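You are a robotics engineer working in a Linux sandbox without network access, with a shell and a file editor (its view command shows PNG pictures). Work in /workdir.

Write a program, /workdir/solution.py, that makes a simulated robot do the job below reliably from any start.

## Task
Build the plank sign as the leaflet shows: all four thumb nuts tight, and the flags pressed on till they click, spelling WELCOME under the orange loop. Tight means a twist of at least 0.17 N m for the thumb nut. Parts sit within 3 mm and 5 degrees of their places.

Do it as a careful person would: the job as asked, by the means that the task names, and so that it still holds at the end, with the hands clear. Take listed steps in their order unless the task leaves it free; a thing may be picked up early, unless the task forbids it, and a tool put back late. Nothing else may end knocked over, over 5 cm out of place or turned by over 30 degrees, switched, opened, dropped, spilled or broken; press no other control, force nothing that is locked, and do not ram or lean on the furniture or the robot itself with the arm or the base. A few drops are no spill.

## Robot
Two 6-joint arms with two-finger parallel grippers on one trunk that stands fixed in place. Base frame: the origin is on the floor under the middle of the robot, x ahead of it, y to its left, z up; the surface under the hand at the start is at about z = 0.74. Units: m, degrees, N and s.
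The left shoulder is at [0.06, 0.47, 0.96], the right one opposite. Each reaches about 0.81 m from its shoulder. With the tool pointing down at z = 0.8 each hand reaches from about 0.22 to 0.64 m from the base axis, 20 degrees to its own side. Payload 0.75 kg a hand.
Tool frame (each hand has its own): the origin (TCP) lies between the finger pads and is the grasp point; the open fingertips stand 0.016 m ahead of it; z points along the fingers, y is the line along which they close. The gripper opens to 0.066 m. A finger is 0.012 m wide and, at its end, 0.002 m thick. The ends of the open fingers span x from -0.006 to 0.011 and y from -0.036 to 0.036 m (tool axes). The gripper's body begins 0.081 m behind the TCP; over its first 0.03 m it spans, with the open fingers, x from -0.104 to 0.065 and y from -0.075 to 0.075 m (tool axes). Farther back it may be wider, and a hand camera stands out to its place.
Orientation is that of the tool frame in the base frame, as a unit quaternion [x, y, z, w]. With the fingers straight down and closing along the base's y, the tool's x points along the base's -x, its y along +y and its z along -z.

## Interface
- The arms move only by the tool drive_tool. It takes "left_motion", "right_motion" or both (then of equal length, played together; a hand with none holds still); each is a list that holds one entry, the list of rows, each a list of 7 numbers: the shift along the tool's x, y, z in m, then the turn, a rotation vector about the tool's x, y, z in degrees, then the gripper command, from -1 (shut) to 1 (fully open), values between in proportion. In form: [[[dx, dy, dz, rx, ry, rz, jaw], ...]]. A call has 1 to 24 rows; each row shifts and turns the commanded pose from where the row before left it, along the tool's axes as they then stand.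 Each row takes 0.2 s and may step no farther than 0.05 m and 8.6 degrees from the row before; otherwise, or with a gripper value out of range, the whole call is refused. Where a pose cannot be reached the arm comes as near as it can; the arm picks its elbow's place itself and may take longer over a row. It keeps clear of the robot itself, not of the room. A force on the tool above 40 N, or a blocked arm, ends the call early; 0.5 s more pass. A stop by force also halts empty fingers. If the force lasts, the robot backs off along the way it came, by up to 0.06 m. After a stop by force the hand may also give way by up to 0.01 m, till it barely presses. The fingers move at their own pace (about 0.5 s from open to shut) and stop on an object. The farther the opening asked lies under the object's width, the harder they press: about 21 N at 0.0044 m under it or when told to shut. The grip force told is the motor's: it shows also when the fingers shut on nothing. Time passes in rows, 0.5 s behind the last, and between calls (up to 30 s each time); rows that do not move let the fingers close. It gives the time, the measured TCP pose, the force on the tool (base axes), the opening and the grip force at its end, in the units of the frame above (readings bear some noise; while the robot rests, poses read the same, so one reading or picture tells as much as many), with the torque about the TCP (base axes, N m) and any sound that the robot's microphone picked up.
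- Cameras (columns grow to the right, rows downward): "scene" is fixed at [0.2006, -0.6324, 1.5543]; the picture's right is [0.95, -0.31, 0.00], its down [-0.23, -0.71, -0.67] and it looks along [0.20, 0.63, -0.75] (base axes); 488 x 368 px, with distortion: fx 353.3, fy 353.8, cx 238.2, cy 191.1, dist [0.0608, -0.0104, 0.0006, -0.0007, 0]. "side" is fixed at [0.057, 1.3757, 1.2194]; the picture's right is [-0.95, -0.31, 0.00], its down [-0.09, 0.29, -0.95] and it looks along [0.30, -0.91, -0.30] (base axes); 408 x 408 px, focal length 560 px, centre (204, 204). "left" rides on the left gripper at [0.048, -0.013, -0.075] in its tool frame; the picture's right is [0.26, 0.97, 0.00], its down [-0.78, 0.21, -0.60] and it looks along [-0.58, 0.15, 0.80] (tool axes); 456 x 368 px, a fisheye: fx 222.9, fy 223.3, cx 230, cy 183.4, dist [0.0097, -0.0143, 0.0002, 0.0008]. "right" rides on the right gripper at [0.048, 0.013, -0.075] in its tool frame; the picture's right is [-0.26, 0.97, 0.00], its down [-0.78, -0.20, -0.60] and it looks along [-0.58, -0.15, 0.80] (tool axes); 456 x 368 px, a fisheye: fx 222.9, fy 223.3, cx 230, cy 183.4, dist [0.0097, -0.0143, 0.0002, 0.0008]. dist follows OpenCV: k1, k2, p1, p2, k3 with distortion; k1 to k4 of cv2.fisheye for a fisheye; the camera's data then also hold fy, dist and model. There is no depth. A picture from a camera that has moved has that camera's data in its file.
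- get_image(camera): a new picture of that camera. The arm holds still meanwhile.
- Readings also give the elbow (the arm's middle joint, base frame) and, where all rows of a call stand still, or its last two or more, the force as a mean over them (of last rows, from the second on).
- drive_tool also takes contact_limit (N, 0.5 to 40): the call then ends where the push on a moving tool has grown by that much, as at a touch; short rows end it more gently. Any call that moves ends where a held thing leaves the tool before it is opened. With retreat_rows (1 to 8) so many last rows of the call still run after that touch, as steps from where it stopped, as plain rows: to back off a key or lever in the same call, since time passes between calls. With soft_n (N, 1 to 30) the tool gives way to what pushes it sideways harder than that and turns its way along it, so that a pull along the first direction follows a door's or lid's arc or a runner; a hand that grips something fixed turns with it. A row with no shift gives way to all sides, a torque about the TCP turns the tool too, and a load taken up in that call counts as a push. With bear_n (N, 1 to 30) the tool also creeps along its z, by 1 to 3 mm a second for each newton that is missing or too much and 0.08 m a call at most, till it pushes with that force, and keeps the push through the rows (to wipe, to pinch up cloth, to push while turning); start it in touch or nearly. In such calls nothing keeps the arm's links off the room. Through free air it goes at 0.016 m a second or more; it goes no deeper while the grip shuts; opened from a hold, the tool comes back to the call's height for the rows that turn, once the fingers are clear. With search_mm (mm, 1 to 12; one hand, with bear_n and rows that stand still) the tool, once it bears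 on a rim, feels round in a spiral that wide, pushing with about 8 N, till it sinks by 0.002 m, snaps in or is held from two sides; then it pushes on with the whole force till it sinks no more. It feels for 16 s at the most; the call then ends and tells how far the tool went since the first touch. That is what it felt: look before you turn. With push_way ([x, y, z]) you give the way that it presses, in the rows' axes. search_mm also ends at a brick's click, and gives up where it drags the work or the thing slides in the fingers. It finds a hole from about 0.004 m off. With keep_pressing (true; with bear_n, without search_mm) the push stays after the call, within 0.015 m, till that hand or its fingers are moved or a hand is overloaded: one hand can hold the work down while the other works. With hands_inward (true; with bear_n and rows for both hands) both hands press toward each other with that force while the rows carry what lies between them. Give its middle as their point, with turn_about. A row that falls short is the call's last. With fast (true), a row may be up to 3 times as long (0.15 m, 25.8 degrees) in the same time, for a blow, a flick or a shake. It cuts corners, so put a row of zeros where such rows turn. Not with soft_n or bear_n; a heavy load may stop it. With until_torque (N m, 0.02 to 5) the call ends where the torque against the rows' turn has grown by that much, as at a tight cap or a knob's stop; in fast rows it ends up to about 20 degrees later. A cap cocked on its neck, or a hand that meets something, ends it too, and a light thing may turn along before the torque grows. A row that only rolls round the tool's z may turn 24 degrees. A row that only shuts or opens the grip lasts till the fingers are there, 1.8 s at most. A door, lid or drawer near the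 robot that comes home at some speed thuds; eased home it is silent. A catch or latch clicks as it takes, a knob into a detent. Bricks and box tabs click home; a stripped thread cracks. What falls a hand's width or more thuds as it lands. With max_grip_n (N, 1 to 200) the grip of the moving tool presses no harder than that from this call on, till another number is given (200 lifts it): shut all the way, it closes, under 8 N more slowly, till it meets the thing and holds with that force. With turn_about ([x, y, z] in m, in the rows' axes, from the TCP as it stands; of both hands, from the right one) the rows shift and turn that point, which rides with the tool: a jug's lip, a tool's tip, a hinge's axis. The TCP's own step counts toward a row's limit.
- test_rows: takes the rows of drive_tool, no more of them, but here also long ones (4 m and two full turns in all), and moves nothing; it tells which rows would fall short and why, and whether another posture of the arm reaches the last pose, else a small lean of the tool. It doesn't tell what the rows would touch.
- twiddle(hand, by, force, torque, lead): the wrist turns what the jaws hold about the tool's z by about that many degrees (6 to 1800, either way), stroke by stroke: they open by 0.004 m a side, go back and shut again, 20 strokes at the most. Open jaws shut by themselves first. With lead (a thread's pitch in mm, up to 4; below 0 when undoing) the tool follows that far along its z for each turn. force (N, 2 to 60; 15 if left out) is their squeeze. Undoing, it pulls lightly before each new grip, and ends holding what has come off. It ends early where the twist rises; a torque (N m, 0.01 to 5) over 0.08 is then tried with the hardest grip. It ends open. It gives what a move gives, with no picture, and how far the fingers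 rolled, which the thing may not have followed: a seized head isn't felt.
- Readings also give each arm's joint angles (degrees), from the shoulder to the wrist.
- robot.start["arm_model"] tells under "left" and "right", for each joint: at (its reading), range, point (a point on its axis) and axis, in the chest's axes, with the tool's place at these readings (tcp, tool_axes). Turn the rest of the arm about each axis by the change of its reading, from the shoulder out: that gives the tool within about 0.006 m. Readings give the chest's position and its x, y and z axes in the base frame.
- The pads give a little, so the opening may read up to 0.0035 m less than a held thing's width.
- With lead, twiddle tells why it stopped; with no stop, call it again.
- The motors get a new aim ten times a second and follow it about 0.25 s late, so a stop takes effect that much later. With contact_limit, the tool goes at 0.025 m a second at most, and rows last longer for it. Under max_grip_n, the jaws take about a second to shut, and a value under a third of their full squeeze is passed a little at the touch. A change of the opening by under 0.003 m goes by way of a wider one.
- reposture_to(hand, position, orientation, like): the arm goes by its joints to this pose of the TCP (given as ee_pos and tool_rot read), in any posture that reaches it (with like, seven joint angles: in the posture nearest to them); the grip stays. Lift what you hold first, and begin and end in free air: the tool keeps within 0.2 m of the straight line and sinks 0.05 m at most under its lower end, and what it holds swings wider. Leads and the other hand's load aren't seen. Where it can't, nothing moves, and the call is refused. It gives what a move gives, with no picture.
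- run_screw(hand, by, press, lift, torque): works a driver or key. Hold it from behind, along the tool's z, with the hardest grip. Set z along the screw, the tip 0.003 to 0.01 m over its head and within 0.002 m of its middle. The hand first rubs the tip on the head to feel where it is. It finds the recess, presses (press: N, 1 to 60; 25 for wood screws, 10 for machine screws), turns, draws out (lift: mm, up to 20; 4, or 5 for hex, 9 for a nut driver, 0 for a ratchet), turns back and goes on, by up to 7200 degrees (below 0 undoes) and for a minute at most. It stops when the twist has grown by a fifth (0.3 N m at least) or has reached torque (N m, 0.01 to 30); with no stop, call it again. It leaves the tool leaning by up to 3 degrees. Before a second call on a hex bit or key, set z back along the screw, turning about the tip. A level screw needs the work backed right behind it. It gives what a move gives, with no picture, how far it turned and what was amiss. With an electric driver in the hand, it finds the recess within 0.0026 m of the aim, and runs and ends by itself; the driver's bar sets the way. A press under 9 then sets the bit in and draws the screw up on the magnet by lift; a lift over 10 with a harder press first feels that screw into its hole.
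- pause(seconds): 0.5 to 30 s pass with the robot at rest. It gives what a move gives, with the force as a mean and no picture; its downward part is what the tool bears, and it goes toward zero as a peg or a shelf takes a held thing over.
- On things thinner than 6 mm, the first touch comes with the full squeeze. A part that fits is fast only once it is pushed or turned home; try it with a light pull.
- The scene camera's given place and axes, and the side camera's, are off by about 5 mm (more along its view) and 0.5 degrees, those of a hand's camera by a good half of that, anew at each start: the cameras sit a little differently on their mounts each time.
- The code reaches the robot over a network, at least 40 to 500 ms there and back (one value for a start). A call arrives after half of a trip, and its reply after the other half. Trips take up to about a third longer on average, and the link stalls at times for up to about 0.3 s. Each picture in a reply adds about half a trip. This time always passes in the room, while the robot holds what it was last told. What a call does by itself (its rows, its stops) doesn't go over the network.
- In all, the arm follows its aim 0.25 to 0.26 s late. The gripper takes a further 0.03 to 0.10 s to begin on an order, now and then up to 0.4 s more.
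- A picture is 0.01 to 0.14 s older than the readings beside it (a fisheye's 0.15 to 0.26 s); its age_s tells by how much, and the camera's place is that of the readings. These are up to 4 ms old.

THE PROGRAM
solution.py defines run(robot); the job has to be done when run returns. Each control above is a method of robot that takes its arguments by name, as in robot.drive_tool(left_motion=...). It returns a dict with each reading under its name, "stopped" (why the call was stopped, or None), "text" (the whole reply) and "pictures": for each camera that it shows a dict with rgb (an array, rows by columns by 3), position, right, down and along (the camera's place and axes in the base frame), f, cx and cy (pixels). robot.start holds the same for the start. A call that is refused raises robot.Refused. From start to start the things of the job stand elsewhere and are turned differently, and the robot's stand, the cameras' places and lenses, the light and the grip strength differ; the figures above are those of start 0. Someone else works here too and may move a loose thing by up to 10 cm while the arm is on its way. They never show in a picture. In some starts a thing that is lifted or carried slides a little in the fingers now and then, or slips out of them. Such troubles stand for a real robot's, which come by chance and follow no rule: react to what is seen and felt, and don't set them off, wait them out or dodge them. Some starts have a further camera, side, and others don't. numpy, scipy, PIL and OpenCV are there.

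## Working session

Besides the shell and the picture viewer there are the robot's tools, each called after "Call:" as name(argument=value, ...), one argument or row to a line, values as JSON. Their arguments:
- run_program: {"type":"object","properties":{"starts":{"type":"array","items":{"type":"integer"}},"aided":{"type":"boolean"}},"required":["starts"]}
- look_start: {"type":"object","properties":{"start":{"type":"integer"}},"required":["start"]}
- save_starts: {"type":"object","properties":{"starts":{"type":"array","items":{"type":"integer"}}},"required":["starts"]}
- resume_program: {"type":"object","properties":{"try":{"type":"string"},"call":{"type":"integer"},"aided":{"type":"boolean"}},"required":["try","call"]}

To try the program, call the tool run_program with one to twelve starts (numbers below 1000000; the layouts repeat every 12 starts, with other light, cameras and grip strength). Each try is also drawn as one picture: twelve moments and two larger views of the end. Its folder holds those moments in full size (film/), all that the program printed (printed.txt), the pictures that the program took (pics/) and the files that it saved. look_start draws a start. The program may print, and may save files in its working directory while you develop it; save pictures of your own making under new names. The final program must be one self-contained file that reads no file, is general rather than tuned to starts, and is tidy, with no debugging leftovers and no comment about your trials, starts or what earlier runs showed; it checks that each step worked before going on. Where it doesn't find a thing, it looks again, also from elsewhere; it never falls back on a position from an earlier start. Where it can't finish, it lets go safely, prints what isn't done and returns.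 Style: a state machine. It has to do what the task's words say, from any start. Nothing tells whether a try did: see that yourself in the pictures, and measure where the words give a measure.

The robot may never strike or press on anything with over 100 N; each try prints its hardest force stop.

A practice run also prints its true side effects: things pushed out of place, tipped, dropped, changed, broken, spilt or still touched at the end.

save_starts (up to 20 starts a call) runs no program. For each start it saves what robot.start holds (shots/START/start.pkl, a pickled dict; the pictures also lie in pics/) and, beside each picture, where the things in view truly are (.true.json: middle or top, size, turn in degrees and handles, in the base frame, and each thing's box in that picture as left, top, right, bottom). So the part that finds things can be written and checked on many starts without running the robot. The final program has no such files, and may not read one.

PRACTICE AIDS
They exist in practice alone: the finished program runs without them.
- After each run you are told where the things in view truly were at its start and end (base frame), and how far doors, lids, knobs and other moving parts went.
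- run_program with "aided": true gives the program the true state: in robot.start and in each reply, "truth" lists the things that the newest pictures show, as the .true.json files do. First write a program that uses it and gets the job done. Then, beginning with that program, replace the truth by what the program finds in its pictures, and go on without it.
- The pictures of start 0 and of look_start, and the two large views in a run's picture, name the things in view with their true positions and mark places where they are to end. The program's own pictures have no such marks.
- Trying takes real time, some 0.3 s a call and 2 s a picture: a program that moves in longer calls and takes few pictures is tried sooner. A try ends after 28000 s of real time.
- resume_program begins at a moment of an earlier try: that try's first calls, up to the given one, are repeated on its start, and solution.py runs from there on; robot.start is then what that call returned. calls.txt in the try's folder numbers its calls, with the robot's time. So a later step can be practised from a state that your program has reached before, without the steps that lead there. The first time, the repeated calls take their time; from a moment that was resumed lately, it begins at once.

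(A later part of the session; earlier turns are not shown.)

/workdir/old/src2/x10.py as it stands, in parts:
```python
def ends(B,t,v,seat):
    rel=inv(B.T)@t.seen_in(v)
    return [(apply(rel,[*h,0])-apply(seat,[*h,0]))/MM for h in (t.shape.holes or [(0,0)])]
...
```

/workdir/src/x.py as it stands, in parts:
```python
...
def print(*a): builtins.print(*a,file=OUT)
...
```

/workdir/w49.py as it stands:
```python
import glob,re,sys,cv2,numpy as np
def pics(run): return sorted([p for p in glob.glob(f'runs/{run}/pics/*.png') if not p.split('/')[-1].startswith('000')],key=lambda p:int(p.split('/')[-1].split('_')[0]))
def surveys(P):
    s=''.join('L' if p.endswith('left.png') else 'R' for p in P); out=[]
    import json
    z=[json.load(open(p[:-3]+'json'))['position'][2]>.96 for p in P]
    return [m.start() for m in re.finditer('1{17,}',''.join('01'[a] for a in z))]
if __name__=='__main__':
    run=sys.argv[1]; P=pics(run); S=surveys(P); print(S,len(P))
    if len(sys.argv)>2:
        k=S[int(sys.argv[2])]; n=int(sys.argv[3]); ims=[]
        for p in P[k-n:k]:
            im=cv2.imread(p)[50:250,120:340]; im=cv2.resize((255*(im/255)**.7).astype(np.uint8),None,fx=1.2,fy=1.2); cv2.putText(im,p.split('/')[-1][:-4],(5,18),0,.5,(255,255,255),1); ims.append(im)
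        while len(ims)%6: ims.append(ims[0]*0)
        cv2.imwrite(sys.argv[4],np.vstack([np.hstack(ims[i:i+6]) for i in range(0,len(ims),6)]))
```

View /tmp/a.png

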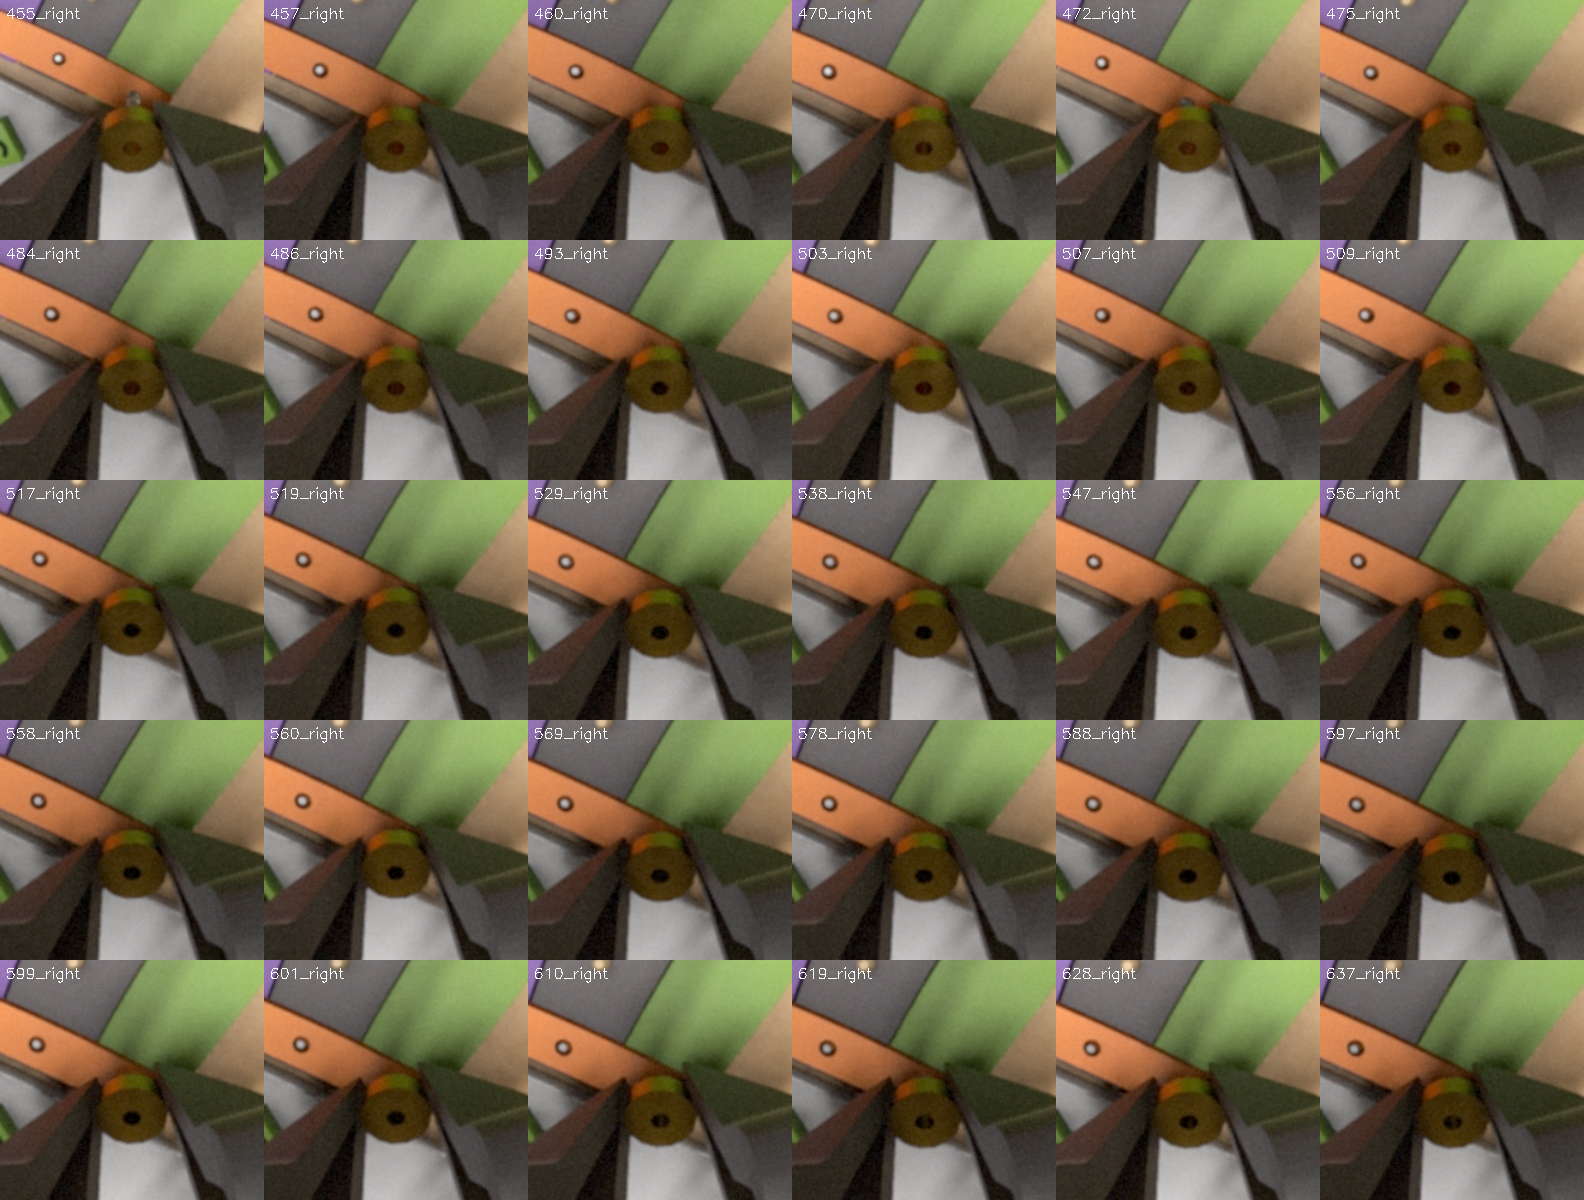

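View /tmp/b.png

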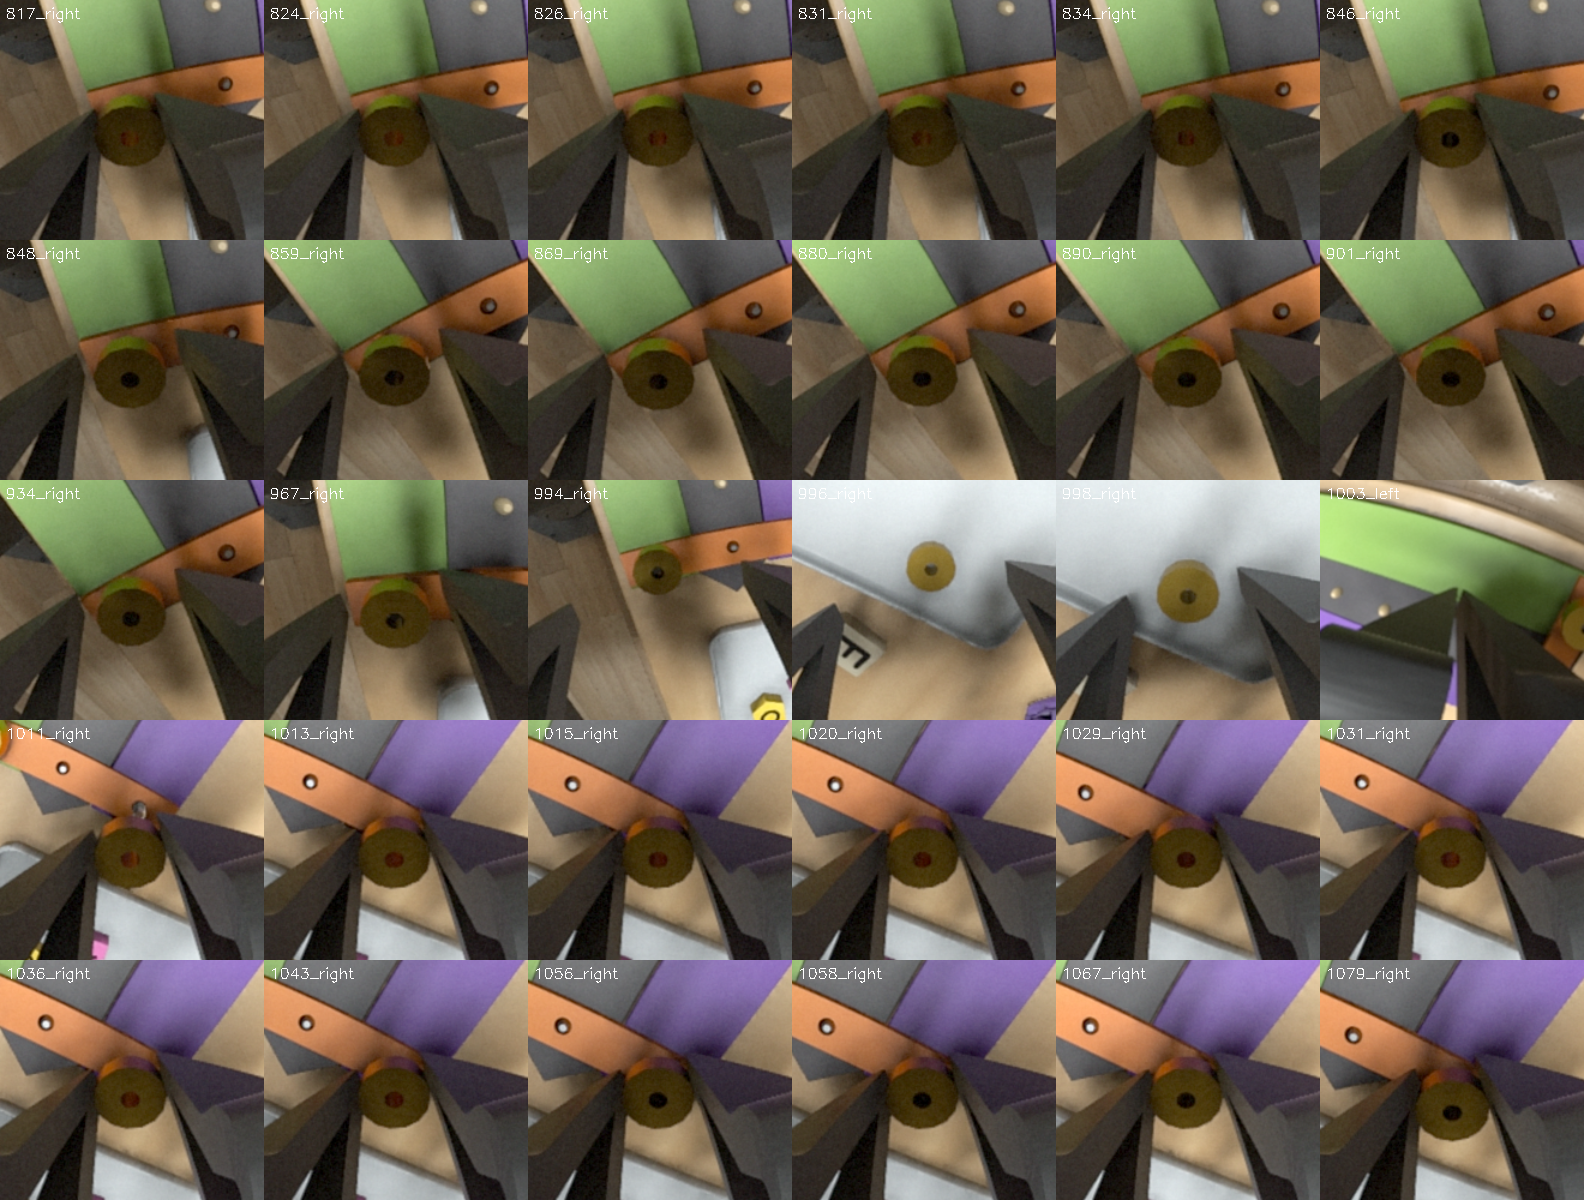

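Call:
run_program(
  starts=[105,106,107,108,109,110,111,112,113,114],
)

```text
start 105: the program ran to its end; ended at 3390 s after 1563 calls; force stops 0; side effects: none; picture: runs/050_start105/film.png
truly, at the start (base frame, m): sign backing board middle [0.481, 0.09, 0.758], turned -85.0 degrees; purple plank middle [0.439, 0.405, 0.76], turned -8.0 degrees; black plank middle [0.457, 0.471, 0.764], turned -8.0 degrees; green plank middle [0.429, 0.338, 0.76], turned -8.0 degrees; end strap middle [0.383, 0.545, 0.758], turned -98.0 degrees; end strap middle [0.541, 0.522, 0.758], turned -98.0 degrees; thumb nut middle [0.335, -0.019, 0.746], turned 32.0 degrees; thumb nut middle [0.279, -0.39, 0.746], turned -70.0 degrees; thumb nut middle [0.609, -0.054, 0.746], turned 170.0 degrees; thumb nut middle [0.405, -0.294, 0.75], turned 127.0 degrees; orange letter flag middle [0.572, -0.268, 0.75], turned -3.0 degrees; cream letter flag middle [0.443, -0.205, 0.75], turned 131.0 degrees; purple letter flag middle [0.613, 0.093, 0.746], turned 20.0 degrees; green letter flag middle [0.412, -0.368, 0.746], turned 8.0 degrees; yellow letter flag middle [0.538, -0.206, 0.75], turned -14.0 degrees; pink letter flag middle [0.269, -0.162, 0.746], turned 46.0 degrees
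truly, at the end (base frame, m): sign backing board middle [0.368, 0.1, 0.758], turned -90.0 degrees; purple plank middle [0.389, 0.099, 0.758], turned 90.0 degrees; black plank middle [0.347, 0.091, 0.762], turned -90.0 degrees; green plank middle [0.306, 0.101, 0.758], turned 90.0 degrees; end strap middle [0.347, -0.043, 0.764], turned 91.0 degrees; end strap middle [0.347, 0.243, 0.764], turned -90.0 degrees; thumb nut middle [0.306, 0.243, 0.773], turned 11.0 degrees; thumb nut middle [0.305, -0.043, 0.773], turned -177.0 degrees; thumb nut middle [0.389, -0.043, 0.773], turned 74.0 degrees; thumb nut middle [0.39, 0.243, 0.773], turned 138.0 degrees; orange letter flag middle [0.345, 0.207, 0.768], turned -91.0 degrees; cream letter flag middle [0.344, -0.009, 0.768], turned -89.0 degrees; purple letter flag middle [0.345, 0.135, 0.768], turned -90.0 degrees; green letter flag middle [0.344, 0.099, 0.768], turned -90.0 degrees; yellow letter flag middle [0.344, 0.063, 0.768], turned -90.0 degrees; pink letter flag middle [0.344, 0.027, 0.768], turned -90.0 degrees
fetch: the nut is not where it was
done: purple plank
done: black plank
done: green plank
done: strap
done: strap
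done: nut
done: nut
done: nut
done: nut
done: W
done: E
done: L
done: C
done: O
done: M
done: E
the sign is built

start 106: the program ran to its end; ended at 2862 s after 1516 calls; force stops 0; side effects: none; picture: runs/050_start106/film.png
truly, at the start (base frame, m): sign backing board middle [0.481, 0.034, 0.758], turned -87.0 degrees; purple plank middle [0.47, 0.326, 0.76], turned 4.0 degrees; black plank middle [0.473, 0.395, 0.764], turned 4.0 degrees; green plank middle [0.475, 0.259, 0.76], turned 4.0 degrees; end strap middle [0.385, 0.45, 0.758], turned -86.0 degrees; end strap middle [0.545, 0.463, 0.758], turned -86.0 degrees; thumb nut middle [0.285, 0.081, 0.746], turned 135.0 degrees; thumb nut middle [0.275, -0.153, 0.746], turned -79.0 degrees; thumb nut middle [0.393, -0.322, 0.75], turned -35.0 degrees; thumb nut middle [0.452, -0.32, 0.75], turned -29.0 degrees; orange letter flag middle [0.624, -0.155, 0.746], turned 23.0 degrees; cream letter flag middle [0.645, -0.256, 0.746], turned -25.0 degrees; purple letter flag middle [0.63, -0.087, 0.746], turned 141.0 degrees; green letter flag middle [0.298, -0.475, 0.746], turned 8.0 degrees; yellow letter flag middle [0.346, 0.009, 0.746], turned -12.0 degrees; pink letter flag middle [0.339, -0.167, 0.746], turned -90.0 degrees
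truly, at the end (base frame, m): sign backing board middle [0.362, 0.016, 0.758], turned -95.0 degrees; purple plank middle [0.384, 0.014, 0.758], turned 85.0 degrees; black plank middle [0.341, 0.009, 0.762], turned -95.0 degrees; green plank middle [0.301, 0.022, 0.758], turned 85.0 degrees; end strap middle [0.331, -0.125, 0.764], turned 85.0 degrees; end strap middle [0.354, 0.16, 0.764], turned -95.0 degrees; thumb nut middle [0.312, 0.164, 0.773], turned -112.0 degrees; thumb nut middle [0.372, -0.128, 0.773], turned 120.0 degrees; thumb nut middle [0.395, 0.157, 0.773], turned 134.0 degrees; thumb nut middle [0.288, -0.121, 0.773], turned -147.0 degrees; orange letter flag middle [0.348, 0.126, 0.768], turned -95.0 degrees; cream letter flag middle [0.329, -0.089, 0.768], turned -94.0 degrees; purple letter flag middle [0.342, 0.054, 0.768], turned -96.0 degrees; green letter flag middle [0.339, 0.018, 0.768], turned -95.0 degrees; yellow letter flag middle [0.336, -0.018, 0.768], turned -95.0 degrees; pink letter flag middle [0.332, -0.054, 0.768], turned -95.0 degrees
done: purple plank
done: black plank
done: green plank
done: strap
done: strap
done: nut
relay: stopped in row 16 (right hand): the held thing left the tool; the commanded pose is now the measured one
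done: nut
done: nut
done: nut
done: W
done: E
done: L
done: C
done: O
done: M
done: E
the sign is built

start 107: the program ran to its end; ended at 2677 s after 1409 calls; force stops 0; side effects: none; picture: runs/050_start107/film.png
truly, at the start (base frame, m): sign backing board middle [0.489, 0.045, 0.758], turned 1.0 degrees; purple plank middle [0.449, 0.268, 0.76], turned 9.0 degrees; black plank middle [0.447, 0.337, 0.764], turned 9.0 degrees; green plank middle [0.459, 0.201, 0.76], turned 9.0 degrees; end strap middle [0.355, 0.385, 0.758], turned -81.0 degrees; end strap middle [0.513, 0.409, 0.758], turned -81.0 degrees; thumb nut middle [0.267, -0.393, 0.746], turned 24.0 degrees; thumb nut middle [0.257, -0.228, 0.746], turned 110.0 degrees; thumb nut middle [0.57, -0.211, 0.75], turned 57.0 degrees; thumb nut middle [0.612, -0.157, 0.746], turned 137.0 degrees; orange letter flag middle [0.545, -0.469, 0.746], turned 45.0 degrees; cream letter flag middle [0.529, -0.317, 0.75], turned 56.0 degrees; purple letter flag middle [0.509, -0.125, 0.746], turned 24.0 degrees; green letter flag middle [0.338, -0.087, 0.746], turned -31.0 degrees; yellow letter flag middle [0.334, -0.451, 0.746], turned 66.0 degrees; pink letter flag middle [0.374, -0.324, 0.75], turned -176.0 degrees
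truly, at the end (base frame, m): sign backing board middle [0.301, -0.045, 0.758], turned 88.0 degrees; purple plank middle [0.28, -0.045, 0.758], turned 88.0 degrees; black plank middle [0.321, -0.038, 0.762], turned 89.0 degrees; green plank middle [0.363, -0.047, 0.758], turned 89.0 degrees; end strap middle [0.325, 0.097, 0.764], turned -92.0 degrees; end strap middle [0.318, -0.188, 0.764], turned 89.0 degrees; thumb nut middle [0.367, 0.096, 0.773], turned 90.0 degrees; thumb nut middle [0.36, -0.19, 0.773], turned -18.0 degrees; thumb nut middle [0.276, -0.188, 0.773], turned 165.0 degrees; thumb nut middle [0.283, 0.098, 0.773], turned -111.0 degrees; orange letter flag middle [0.322, -0.154, 0.768], turned 88.0 degrees; cream letter flag middle [0.327, 0.062, 0.768], turned 88.0 degrees; purple letter flag middle [0.323, -0.082, 0.768], turned 89.0 degrees; green letter flag middle [0.324, -0.046, 0.768], turned 88.0 degrees; yellow letter flag middle [0.325, -0.01, 0.768], turned 89.0 degrees; pink letter flag middle [0.326, 0.026, 0.768], turned 88.0 degrees
done: purple plank
done: black plank
done: green plank
done: strap
done: strap
done: nut
done: nut
done: nut
done: nut
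done: W
done: E
done: L
done: C
done: O
done: M
done: E
the sign is built

start 108: the program ran to its end; ended at 3038 s after 1576 calls; force stops 0; side effects: none; picture: runs/050_start108/film.png
truly, at the start (base frame, m): sign backing board middle [0.471, 0.174, 0.758], turned -89.0 degrees; purple plank middle [0.447, 0.467, 0.76], turned 0.0 degrees; black plank middle [0.455, 0.535, 0.764], turned 0.0 degrees; green plank middle [0.447, 0.399, 0.76], turned 0.0 degrees; end strap middle [0.372, 0.597, 0.758], turned -90.0 degrees; end strap middle [0.532, 0.597, 0.758], turned -90.0 degrees; thumb nut middle [0.384, -0.134, 0.75], turned -50.0 degrees; thumb nut middle [0.418, -0.025, 0.746], turned -91.0 degrees; thumb nut middle [0.402, -0.219, 0.75], turned -142.0 degrees; thumb nut middle [0.318, -0.167, 0.75], turned -176.0 degrees; orange letter flag middle [0.339, 0.089, 0.746], turned 107.0 degrees; cream letter flag middle [0.626, 0.09, 0.746], turned -93.0 degrees; purple letter flag middle [0.423, -0.368, 0.746], turned -102.0 degrees; green letter flag middle [0.537, -0.315, 0.746], turned 79.0 degrees; yellow letter flag middle [0.288, -0.353, 0.746], turned -90.0 degrees; pink letter flag middle [0.487, -0.101, 0.75], turned 134.0 degrees
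truly, at the end (base frame, m): sign backing board middle [0.354, 0.163, 0.758], turned -86.0 degrees; purple plank middle [0.375, 0.164, 0.758], turned 94.0 degrees; black plank middle [0.334, 0.154, 0.762], turned -86.0 degrees; green plank middle [0.292, 0.159, 0.758], turned 94.0 degrees; end strap middle [0.344, 0.019, 0.764], turned -86.0 degrees; end strap middle [0.322, 0.304, 0.764], turned -86.0 degrees; thumb nut middle [0.365, 0.307, 0.773], turned 9.0 degrees; thumb nut middle [0.386, 0.022, 0.773], turned 144.0 degrees; thumb nut middle [0.281, 0.301, 0.773], turned -19.0 degrees; thumb nut middle [0.302, 0.016, 0.773], turned 40.0 degrees; orange letter flag middle [0.322, 0.27, 0.768], turned -86.0 degrees; cream letter flag middle [0.338, 0.054, 0.768], turned -85.0 degrees; purple letter flag middle [0.327, 0.198, 0.768], turned -86.0 degrees; green letter flag middle [0.33, 0.162, 0.768], turned -86.0 degrees; yellow letter flag middle [0.333, 0.126, 0.768], turned -85.0 degrees; pink letter flag middle [0.335, 0.09, 0.768], turned -85.0 degrees
done: purple plank
done: black plank
done: green plank
done: strap
done: strap
fetch: the nut is not where it was
done: nut
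done: nut
done: nut
done: nut
done: W
done: E
done: L
done: C
done: O
done: M
done: E
the sign is built

start 109: the program ran to its end; ended at 3315 s after 1794 calls; force stops 0; side effects: none; picture: runs/050_start109/film.png
truly, at the start (base frame, m): sign backing board middle [0.481, 0.014, 0.758], turned -89.0 degrees; purple plank middle [0.454, 0.287, 0.76], turned 0.0 degrees; black plank middle [0.463, 0.355, 0.764], turned 0.0 degrees; green plank middle [0.454, 0.219, 0.76], turned 0.0 degrees; end strap middle [0.379, 0.417, 0.758], turned -90.0 degrees; end strap middle [0.539, 0.416, 0.758], turned -90.0 degrees; thumb nut middle [0.645, -0.102, 0.746], turned -152.0 degrees; thumb nut middle [0.296, 0.044, 0.746], turned 8.0 degrees; thumb nut middle [0.349, -0.314, 0.75], turned -152.0 degrees; thumb nut middle [0.413, -0.313, 0.75], turned -58.0 degrees; orange letter flag middle [0.555, -0.402, 0.75], turned -13.0 degrees; cream letter flag middle [0.486, -0.41, 0.75], turned -64.0 degrees; purple letter flag middle [0.504, -0.326, 0.75], turned -139.0 degrees; green letter flag middle [0.327, -0.238, 0.75], turned 144.0 degrees; yellow letter flag middle [0.613, -0.159, 0.746], turned -121.0 degrees; pink letter flag middle [0.309, -0.048, 0.746], turned 111.0 degrees
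truly, at the end (base frame, m): sign backing board middle [0.34, -0.002, 0.758], turned -92.0 degrees; purple plank middle [0.361, -0.002, 0.758], turned 88.0 degrees; black plank middle [0.32, -0.009, 0.762], turned -92.0 degrees; green plank middle [0.278, 0.001, 0.758], turned 88.0 degrees; end strap middle [0.314, -0.145, 0.764], turned 88.0 degrees; end strap middle [0.323, 0.141, 0.764], turned -92.0 degrees; thumb nut middle [0.357, -0.145, 0.773], turned 134.0 degrees; thumb nut middle [0.281, 0.143, 0.773], turned 136.0 degrees; thumb nut middle [0.365, 0.141, 0.773], turned -150.0 degrees; thumb nut middle [0.273, -0.143, 0.773], turned 122.0 degrees; orange letter flag middle [0.32, 0.108, 0.768], turned -93.0 degrees; cream letter flag middle [0.319, 0.072, 0.768], turned -92.0 degrees; purple letter flag middle [0.318, 0.036, 0.768], turned -92.0 degrees; green letter flag middle [0.317, 0.0, 0.768], turned -92.0 degrees; yellow letter flag middle [0.316, -0.036, 0.768], turned -92.0 degrees; pink letter flag middle [0.315, -0.072, 0.768], turned -91.0 degrees
done: purple plank
done: black plank
done: green plank
done: strap
done: strap
done: nut
done: nut
done: nut
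done: nut
done: W
done: E
done: L
done: C
done: O
done: M
done: E
done: W
done: E
done: L
done: C
done: O
done: M
done: E
the sign is built

start 110: the program ran to its end; ended at 2841 s after 1559 calls; force stops 0; side effects: none; picture: runs/050_start110/film.png
truly, at the start (base frame, m): sign backing board middle [0.454, 0.047, 0.758], turned -8.0 degrees; purple plank middle [0.464, 0.273, 0.76], turned -1.0 degrees; black plank middle [0.461, 0.528, 0.748], turned 168.0 degrees; green plank middle [0.463, 0.205, 0.76], turned -1.0 degrees; end strap middle [0.392, 0.405, 0.758], turned -91.0 degrees; end strap middle [0.552, 0.401, 0.758], turned -91.0 degrees; thumb nut middle [0.609, -0.158, 0.746], turned -37.0 degrees; thumb nut middle [0.406, -0.362, 0.75], turned 155.0 degrees; thumb nut middle [0.258, -0.055, 0.746], turned 18.0 degrees; thumb nut middle [0.317, -0.239, 0.75], turned 63.0 degrees; orange letter flag middle [0.331, -0.358, 0.75], turned -138.0 degrees; cream letter flag middle [0.464, -0.226, 0.75], turned -48.0 degrees; purple letter flag middle [0.519, -0.31, 0.75], turned -128.0 degrees; green letter flag middle [0.549, -0.388, 0.75], turned 50.0 degrees; yellow letter flag middle [0.28, -0.134, 0.746], turned -169.0 degrees; pink letter flag middle [0.396, -0.463, 0.746], turned -93.0 degrees
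truly, at the end (base frame, m): sign backing board middle [0.3, -0.015, 0.758], turned 88.0 degrees; purple plank middle [0.28, -0.015, 0.758], turned 88.0 degrees; black plank middle [0.321, -0.008, 0.762], turned 88.0 degrees; green plank middle [0.362, -0.017, 0.758], turned 88.0 degrees; end strap middle [0.326, 0.128, 0.764], turned -93.0 degrees; end strap middle [0.315, -0.159, 0.764], turned 87.0 degrees; thumb nut middle [0.285, 0.129, 0.773], turned 90.0 degrees; thumb nut middle [0.273, -0.157, 0.773], turned 48.0 degrees; thumb nut middle [0.356, -0.16, 0.773], turned -93.0 degrees; thumb nut middle [0.369, 0.125, 0.773], turned -149.0 degrees; orange letter flag middle [0.319, -0.124, 0.768], turned 88.0 degrees; cream letter flag middle [0.328, 0.092, 0.768], turned 88.0 degrees; purple letter flag middle [0.322, -0.052, 0.768], turned 87.0 degrees; green letter flag middle [0.324, -0.016, 0.768], turned 87.0 degrees; yellow letter flag middle [0.325, 0.02, 0.768], turned 87.0 degrees; pink letter flag middle [0.327, 0.056, 0.768], turned 87.0 degrees
done: purple plank
done: black plank
done: green plank
done: strap
done: strap
done: nut
done: nut
done: nut
done: nut
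done: W
done: E
done: L
done: C
done: O
done: M
fetch: the E is not where it was
done: E
the sign is built

start 111: the program ran to its end; ended at 3477 s after 1854 calls; force stops 0; side effects: none; picture: runs/050_start111/film.png
truly, at the start (base frame, m): sign backing board middle [0.495, 0.099, 0.758], turned -93.0 degrees; purple plank middle [0.438, 0.389, 0.76], turned -3.0 degrees; black plank middle [0.455, 0.589, 0.748], turned 0.0 degrees; green plank middle [0.435, 0.321, 0.76], turned -3.0 degrees; end strap middle [0.368, 0.522, 0.758], turned -93.0 degrees; end strap middle [0.528, 0.515, 0.758], turned -93.0 degrees; thumb nut middle [0.539, -0.344, 0.746], turned 10.0 degrees; thumb nut middle [0.37, -0.033, 0.746], turned -125.0 degrees; thumb nut middle [0.493, -0.25, 0.75], turned -90.0 degrees; thumb nut middle [0.355, 0.124, 0.746], turned -136.0 degrees; orange letter flag middle [0.264, -0.167, 0.746], turned 161.0 degrees; cream letter flag middle [0.312, -0.428, 0.746], turned -24.0 degrees; purple letter flag middle [0.635, -0.262, 0.746], turned 85.0 degrees; green letter flag middle [0.416, -0.402, 0.746], turned -129.0 degrees; yellow letter flag middle [0.377, -0.299, 0.75], turned 30.0 degrees; pink letter flag middle [0.339, 0.039, 0.746], turned 122.0 degrees
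truly, at the end (base frame, m): sign backing board middle [0.377, 0.074, 0.758], turned -89.0 degrees; purple plank middle [0.398, 0.074, 0.758], turned -89.0 degrees; black plank middle [0.356, 0.065, 0.762], turned -89.0 degrees; green plank middle [0.315, 0.074, 0.758], turned -89.0 degrees; end strap middle [0.358, -0.07, 0.764], turned 90.0 degrees; end strap middle [0.354, 0.217, 0.764], turned -89.0 degrees; thumb nut middle [0.401, -0.069, 0.773], turned -154.0 degrees; thumb nut middle [0.312, 0.216, 0.773], turned -19.0 degrees; thumb nut middle [0.396, 0.217, 0.773], turned -75.0 degrees; thumb nut middle [0.317, -0.07, 0.773], turned 155.0 degrees; orange letter flag middle [0.352, 0.182, 0.768], turned -90.0 degrees; cream letter flag middle [0.352, 0.146, 0.768], turned -88.0 degrees; purple letter flag middle [0.353, 0.11, 0.768], turned -90.0 degrees; green letter flag middle [0.353, 0.074, 0.768], turned -89.0 degrees; yellow letter flag middle [0.354, 0.038, 0.768], turned -89.0 degrees; pink letter flag middle [0.354, 0.002, 0.768], turned -89.0 degrees
present: stopped in row 19 (left hand): the held thing left the tool; the commanded pose is now the measured one
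done: purple plank
done: black plank
thread: stopped in row 16 (left hand): the held thing left the tool; the commanded pose is now the measured one
present: the green plank does not sit in the hand as it should
present: the green plank does not sit in the hand as it should
done: green plank
done: strap
done: strap
done: nut
done: nut
done: nut
done: nut
done: W
done: E
done: L
done: C
done: O
done: M
done: E
the sign is built

start 112: the program ran to its end; ended at 3187 s after 1599 calls; force stops 0; side effects: none; picture: runs/050_start112/film.png
truly, at the start (base frame, m): sign backing board middle [0.545, 0.061, 0.758], turned -101.0 degrees; purple plank middle [0.497, 0.353, 0.76], turned 2.0 degrees; black plank middle [0.498, 0.566, 0.751], turned -166.0 degrees; green plank middle [0.499, 0.285, 0.76], turned 2.0 degrees; end strap middle [0.418, 0.481, 0.758], turned -88.0 degrees; end strap middle [0.578, 0.486, 0.758], turned -88.0 degrees; thumb nut middle [0.353, -0.419, 0.746], turned 176.0 degrees; thumb nut middle [0.635, -0.209, 0.75], turned -5.0 degrees; thumb nut middle [0.326, -0.361, 0.746], turned 51.0 degrees; thumb nut middle [0.368, -0.003, 0.746], turned 154.0 degrees; orange letter flag middle [0.58, -0.259, 0.75], turned -98.0 degrees; cream letter flag middle [0.467, -0.233, 0.75], turned -151.0 degrees; purple letter flag middle [0.618, -0.329, 0.75], turned 151.0 degrees; green letter flag middle [0.324, -0.093, 0.746], turned 130.0 degrees; yellow letter flag middle [0.379, -0.251, 0.75], turned 126.0 degrees; pink letter flag middle [0.49, -0.338, 0.75], turned -52.0 degrees
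truly, at the end (base frame, m): sign backing board middle [0.374, 0.044, 0.758], turned -93.0 degrees; purple plank middle [0.395, 0.043, 0.758], turned 86.0 degrees; black plank middle [0.353, 0.037, 0.762], turned -94.0 degrees; green plank middle [0.312, 0.049, 0.758], turned 87.0 degrees; end strap middle [0.346, -0.098, 0.764], turned 87.0 degrees; end strap middle [0.362, 0.188, 0.764], turned -93.0 degrees; thumb nut middle [0.32, 0.191, 0.773], turned -29.0 degrees; thumb nut middle [0.387, -0.1, 0.773], turned -132.0 degrees; thumb nut middle [0.303, -0.095, 0.773], turned -25.0 degrees; thumb nut middle [0.404, 0.186, 0.773], turned -154.0 degrees; orange letter flag middle [0.357, 0.153, 0.768], turned -94.0 degrees; cream letter flag middle [0.355, 0.118, 0.768], turned -95.0 degrees; purple letter flag middle [0.353, 0.082, 0.768], turned -94.0 degrees; green letter flag middle [0.35, 0.046, 0.768], turned -93.0 degrees; yellow letter flag middle [0.348, 0.01, 0.768], turned -93.0 degrees; pink letter flag middle [0.346, -0.026, 0.768], turned -93.0 degrees
fetch: the C is not where it was
done: purple plank
done: black plank
done: green plank
done: strap
done: strap
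done: nut
done: nut
done: nut
done: nut
done: W
done: E
done: L
done: C
done: O
done: M
done: E
the sign is built

start 113: the program ran to its end; ended at 2922 s after 1583 calls; force stops 0; side effects: none; picture: runs/050_start113/film.png
truly, at the start (base frame, m): sign backing board middle [0.481, 0.051, 0.758], turned 43.0 degrees; purple plank middle [0.473, 0.361, 0.76], turned 5.0 degrees; black plank middle [0.475, 0.43, 0.764], turned 5.0 degrees; green plank middle [0.479, 0.293, 0.76], turned 5.0 degrees; end strap middle [0.386, 0.483, 0.758], turned -85.0 degrees; end strap middle [0.545, 0.499, 0.758], turned -85.0 degrees; thumb nut middle [0.375, -0.347, 0.75], turned -66.0 degrees; thumb nut middle [0.556, -0.319, 0.75], turned -139.0 degrees; thumb nut middle [0.317, -0.22, 0.75], turned -58.0 degrees; thumb nut middle [0.397, -0.184, 0.75], turned 9.0 degrees; orange letter flag middle [0.446, -0.464, 0.746], turned -48.0 degrees; cream letter flag middle [0.45, -0.341, 0.75], turned -168.0 degrees; purple letter flag middle [0.468, -0.185, 0.75], turned 10.0 degrees; green letter flag middle [0.264, -0.157, 0.746], turned -154.0 degrees; yellow letter flag middle [0.483, -0.277, 0.75], turned -93.0 degrees; pink letter flag middle [0.304, -0.395, 0.746], turned -104.0 degrees
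truly, at the end (base frame, m): sign backing board middle [0.343, 0.057, 0.758], turned 92.0 degrees; purple plank middle [0.322, 0.056, 0.758], turned 92.0 degrees; black plank middle [0.363, 0.067, 0.762], turned 92.0 degrees; green plank middle [0.405, 0.059, 0.758], turned 92.0 degrees; end strap middle [0.358, 0.201, 0.764], turned -88.0 degrees; end strap middle [0.368, -0.084, 0.764], turned 92.0 degrees; thumb nut middle [0.317, 0.199, 0.773], turned -8.0 degrees; thumb nut middle [0.326, -0.086, 0.773], turned 77.0 degrees; thumb nut middle [0.401, 0.202, 0.773], turned 92.0 degrees; thumb nut middle [0.41, -0.084, 0.773], turned -85.0 degrees; orange letter flag middle [0.369, -0.049, 0.768], turned 91.0 degrees; cream letter flag middle [0.368, -0.013, 0.768], turned 91.0 degrees; purple letter flag middle [0.367, 0.023, 0.768], turned 92.0 degrees; green letter flag middle [0.366, 0.059, 0.768], turned 92.0 degrees; yellow letter flag middle [0.365, 0.095, 0.768], turned 92.0 degrees; pink letter flag middle [0.364, 0.131, 0.768], turned 92.0 degrees
done: purple plank
done: black plank
done: green plank
done: strap
done: strap
present: stopped in row 9 (right hand): the held thing left the tool; the commanded pose is now the measured one
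done: nut
done: nut
done: nut
done: nut
done: W
fetch: the E is not where it was
done: E
done: L
done: C
done: O
done: M
done: E
the sign is built

start 114: the program ran to its end; ended at 3012 s after 1644 calls; force stops 0; side effects: none; picture: runs/050_start114/film.png
truly, at the start (base frame, m): sign backing board middle [0.498, 0.109, 0.758], turned -91.0 degrees; purple plank middle [0.449, 0.406, 0.76], turned -5.0 degrees; black plank middle [0.463, 0.473, 0.764], turned -5.0 degrees; green plank middle [0.443, 0.338, 0.76], turned -5.0 degrees; end strap middle [0.384, 0.542, 0.758], turned -95.0 degrees; end strap middle [0.544, 0.529, 0.758], turned -95.0 degrees; thumb nut middle [0.386, -0.062, 0.746], turned 180.0 degrees; thumb nut middle [0.267, -0.364, 0.746], turned -16.0 degrees; thumb nut middle [0.348, 0.097, 0.746], turned 151.0 degrees; thumb nut middle [0.308, -0.053, 0.746], turned -70.0 degrees; orange letter flag middle [0.456, -0.26, 0.75], turned -63.0 degrees; cream letter flag middle [0.353, -0.153, 0.75], turned -86.0 degrees; purple letter flag middle [0.5, -0.189, 0.75], turned 145.0 degrees; green letter flag middle [0.387, -0.247, 0.75], turned 26.0 degrees; yellow letter flag middle [0.638, -0.089, 0.746], turned -44.0 degrees; pink letter flag middle [0.425, -0.398, 0.746], turned -29.0 degrees
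truly, at the end (base frame, m): sign backing board middle [0.376, 0.101, 0.758], turned -90.0 degrees; purple plank middle [0.398, 0.102, 0.758], turned 90.0 degrees; black plank middle [0.355, 0.093, 0.762], turned -90.0 degrees; green plank middle [0.314, 0.102, 0.758], turned 90.0 degrees; end strap middle [0.355, -0.041, 0.764], turned 90.0 degrees; end strap middle [0.355, 0.245, 0.764], turned -90.0 degrees; thumb nut middle [0.397, 0.244, 0.773], turned -112.0 degrees; thumb nut middle [0.397, -0.042, 0.773], turned -136.0 degrees; thumb nut middle [0.313, -0.042, 0.773], turned -59.0 degrees; thumb nut middle [0.313, 0.244, 0.773], turned -8.0 degrees; orange letter flag middle [0.352, 0.21, 0.768], turned -91.0 degrees; cream letter flag middle [0.352, 0.174, 0.768], turned -91.0 degrees; purple letter flag middle [0.352, 0.138, 0.768], turned -91.0 degrees; green letter flag middle [0.352, 0.102, 0.768], turned -90.0 degrees; yellow letter flag middle [0.352, 0.066, 0.768], turned -90.0 degrees; pink letter flag middle [0.352, 0.03, 0.768], turned -90.0 degrees
done: purple plank
done: black plank
done: green plank
done: strap
done: strap
done: nut
done: nut
done: nut
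done: nut
done: W
done: E
done: L
done: C
done: O
fetch: the M is not where it was
done: M
done: E
the sign is built
```

```bash
cd /workdir; cmp solution.py old/solution_049.py && echo same; python3 - <<'E'
import glob,cv2,numpy as np
rows=[]
for s in range(105,115):
    p=sorted(glob.glob(f'runs/050_start{s}/pics/*.png'),key=lambda p:int(p.split('/')[-1].split('_')[0]))[-2:]
    ims=[cv2.imread(x)[20:300,30:430] for x in p]; im=np.hstack(ims); cv2.putText(im,str(s),(5,25),0,.9,(255,255,255),2); rows.append(im)
cv2.imwrite('/tmp/end.png',np.vstack([np.hstack(rows[i:i+2]) for i in range(0,10,2)]))
E
cat > /tmp/ends.txt <<'E'
105 .368,.1,-90 .389,.099,90 .347,.091,-90 .306,.101,90 .347,-.043,91 .347,.243,-90 .345,.207,-91 .344,-.009,-89 .345,.135,-90 .344,.099,-90 .344,.063,-90 .344,.027,-90
106 .362,.016,-95 .384,.014,85 .341,.009,-95 .301,.022,85 .331,-.125,85 .354,.16,-95 .348,.126,-95 .329,-.089,-94 .342,.054,-96 .339,.018,-95 .336,-.018,-95 .332,-.054,-95
107 .301,-.045,88 .28,-.045,88 .321,-.038,89 .363,-.047,89 .325,.097,-92 .318,-.188,89 .322,-.154,88 .327,.062,88 .323,-.082,89 .324,-.046,88 .325,-.01,89 .326,.026,88
108 .354,.163,-86 .375,.164,94 .334,.154,-86 .292,.159,94 .344,.019,-86 .322,.304,-86 .322,.27,-86 .338,.054,-85 .327,.198,-86 .33,.162,-86 .333,.126,-85 .335,.09,-85
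109 .34,-.002,-92 .361,-.002,88 .32,-.009,-92 .278,.001,88 .314,-.145,88 .323,.141,-92 .32,.108,-93 .319,.072,-92 .318,.036,-92 .317,0,-92 .316,-.036,-92 .315,-.072,-91
110 .3,-.015,88 .28,-.015,88 .321,-.008,88 .362,-.017,88 .326,.128,-93 .315,-.159,87 .319,-.124,88 .328,.092,88 .322,-.052,87 .324,-.016,87 .325,.02,87 .327,.056,87
111 .377,.074,-89 .398,.074,-89 .356,.065,-89 .315,.074,-89 .358,-.07,90 .354,.217,-89 .352,.182,-90 .352,.146,-88 .353,.11,-90 .353,.074,-89 .354,.038,-89 .354,.002,-89
112 .374,.044,-93 .395,.043,86 .353,.037,-94 .312,.049,87 .346,-.098,87 .362,.188,-93 .357,.153,-94 .355,.118,-95 .353,.082,-94 .35,.046,-93 .348,.01,-93 .346,-.026,-93
113 .343,.057,92 .322,.056,92 .363,.067,92 .405,.059,92 .358,.201,-88 .368,-.084,92 .369,-.049,91 .368,-.013,91 .367,.023,92 .366,.059,92 .365,.095,92 .364,.131,92
114 .376,.101,-90 .398,.102,90 .355,.093,-90 .314,.102,90 .355,-.041,90 .355,.245,-90 .352,.21,-91 .352,.174,-91 .352,.138,-91 .352,.102,-90 .352,.066,-90 .352,.03,-90
E
python3 - <<'E'
import numpy as np
for l in open('/tmp/ends.txt'):
    s,*r=l.split(); P=np.array([[float(x) for x in t.split(',')] for t in r]); a=np.radians(P[0,2]); R=np.array([[np.cos(a),-np.sin(a)],[np.sin(a),np.cos(a)]])
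    L=(P[1:,:2]-P[0,:2])@R*1000+[0,20.5]
    want=np.array([[0,42],[8.5,0],[0,-42],[143*np.sign(L[3,0]),0],[143*np.sign(L[4,0]),0],[-108,-3],[-72 if L[6,0]<0 else 108,-3],[-36,-3],[0,-3],[36,-3],[72,-3]])
    d=np.linalg.norm(L-want,axis=1); yaw=(P[1:,2]-P[0,2]+90)%180-90
    print(s,'max mm',d.max().round(1),'max deg',np.abs(yaw).max())
E
python3 w49.py 050_start109; tail -3 runs/050_start109/calls.txt; head -3 runs/050_start109/calls.txt
```

```text
same
105 max mm 1.1 max deg 1.0
106 max mm 1.9 max deg 1.0
107 max mm 1.6 max deg 1.0
108 max mm 1.6 max deg 1.0
109 max mm 1.6 max deg 1.0
110 max mm 1.7 max deg 1.0
111 max mm 1.2 max deg 1.0
112 max mm 1.8 max deg 2.0
113 max mm 1.7 max deg 1.0
114 max mm 1.1 max deg 1.0
[0, 265] 304
1792 3309.6 s drive_tool
1793 3309.7 s get_image
1794 3314.7 s drive_tool
1 2.6 s drive_tool
2 3.5 s reposture_to
3 4.3 s reposture_to
```

View /tmp/end.png

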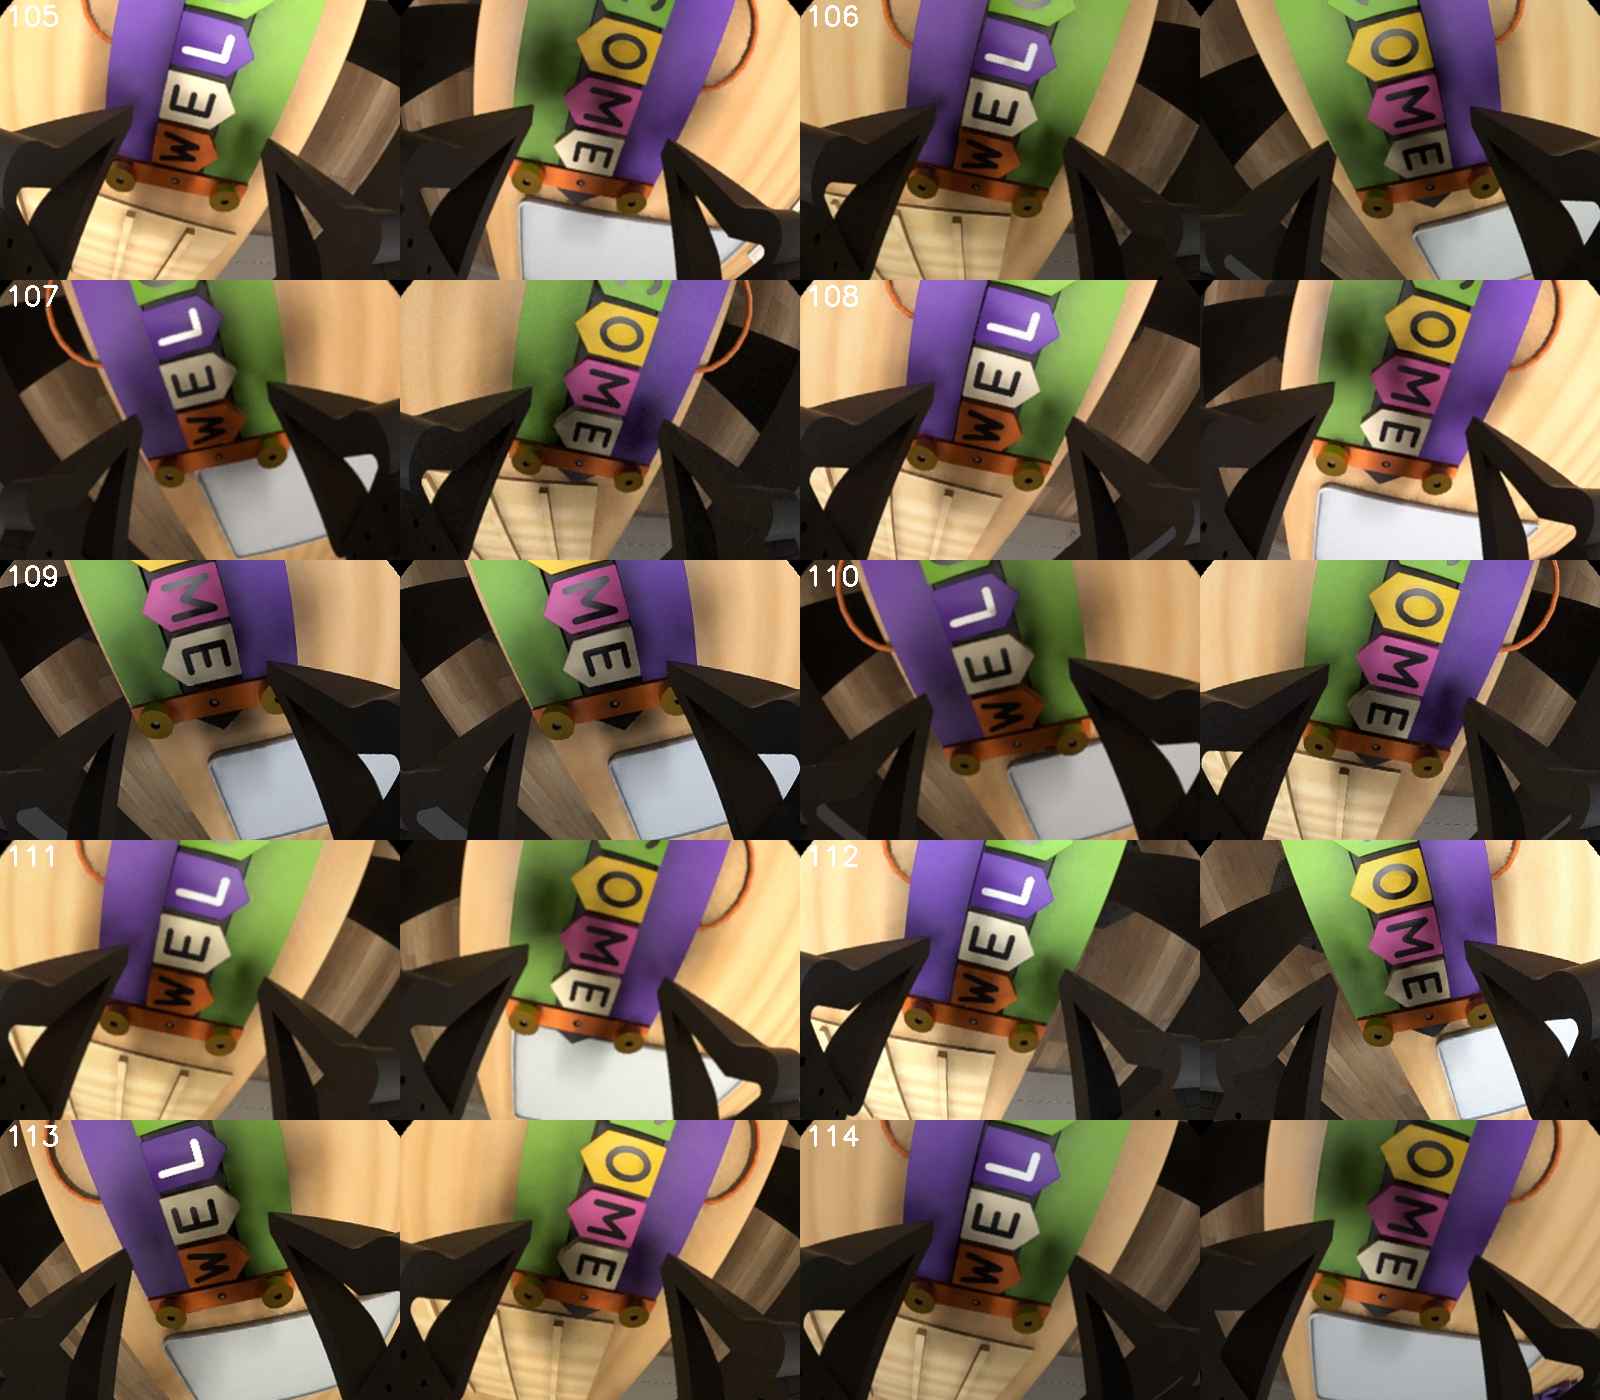

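```bash
cd /workdir; python3 - <<'E'
from w49 import *
P=pics('050_start109')
def sheet(L,out):
    ims=[]
    for p in L:
        im=cv2.imread(p)[30:260,110:350]; im=cv2.resize((255*(im/255)**.7).astype(np.uint8),None,fx=.65,fy=.65); cv2.putText(im,p.split('/')[-1][:-4],(3,12),0,.4,(255,255,255),1); ims.append(im)
    while len(ims)%10: ims.append(ims[0]*0)
    cv2.imwrite(out,np.vstack([np.hstack(ims[i:i+10]) for i in range(0,len(ims),10)]))
sheet(P[190:265]+P[285:],'/tmp/a.png')
E
```

```text
(no output)
```

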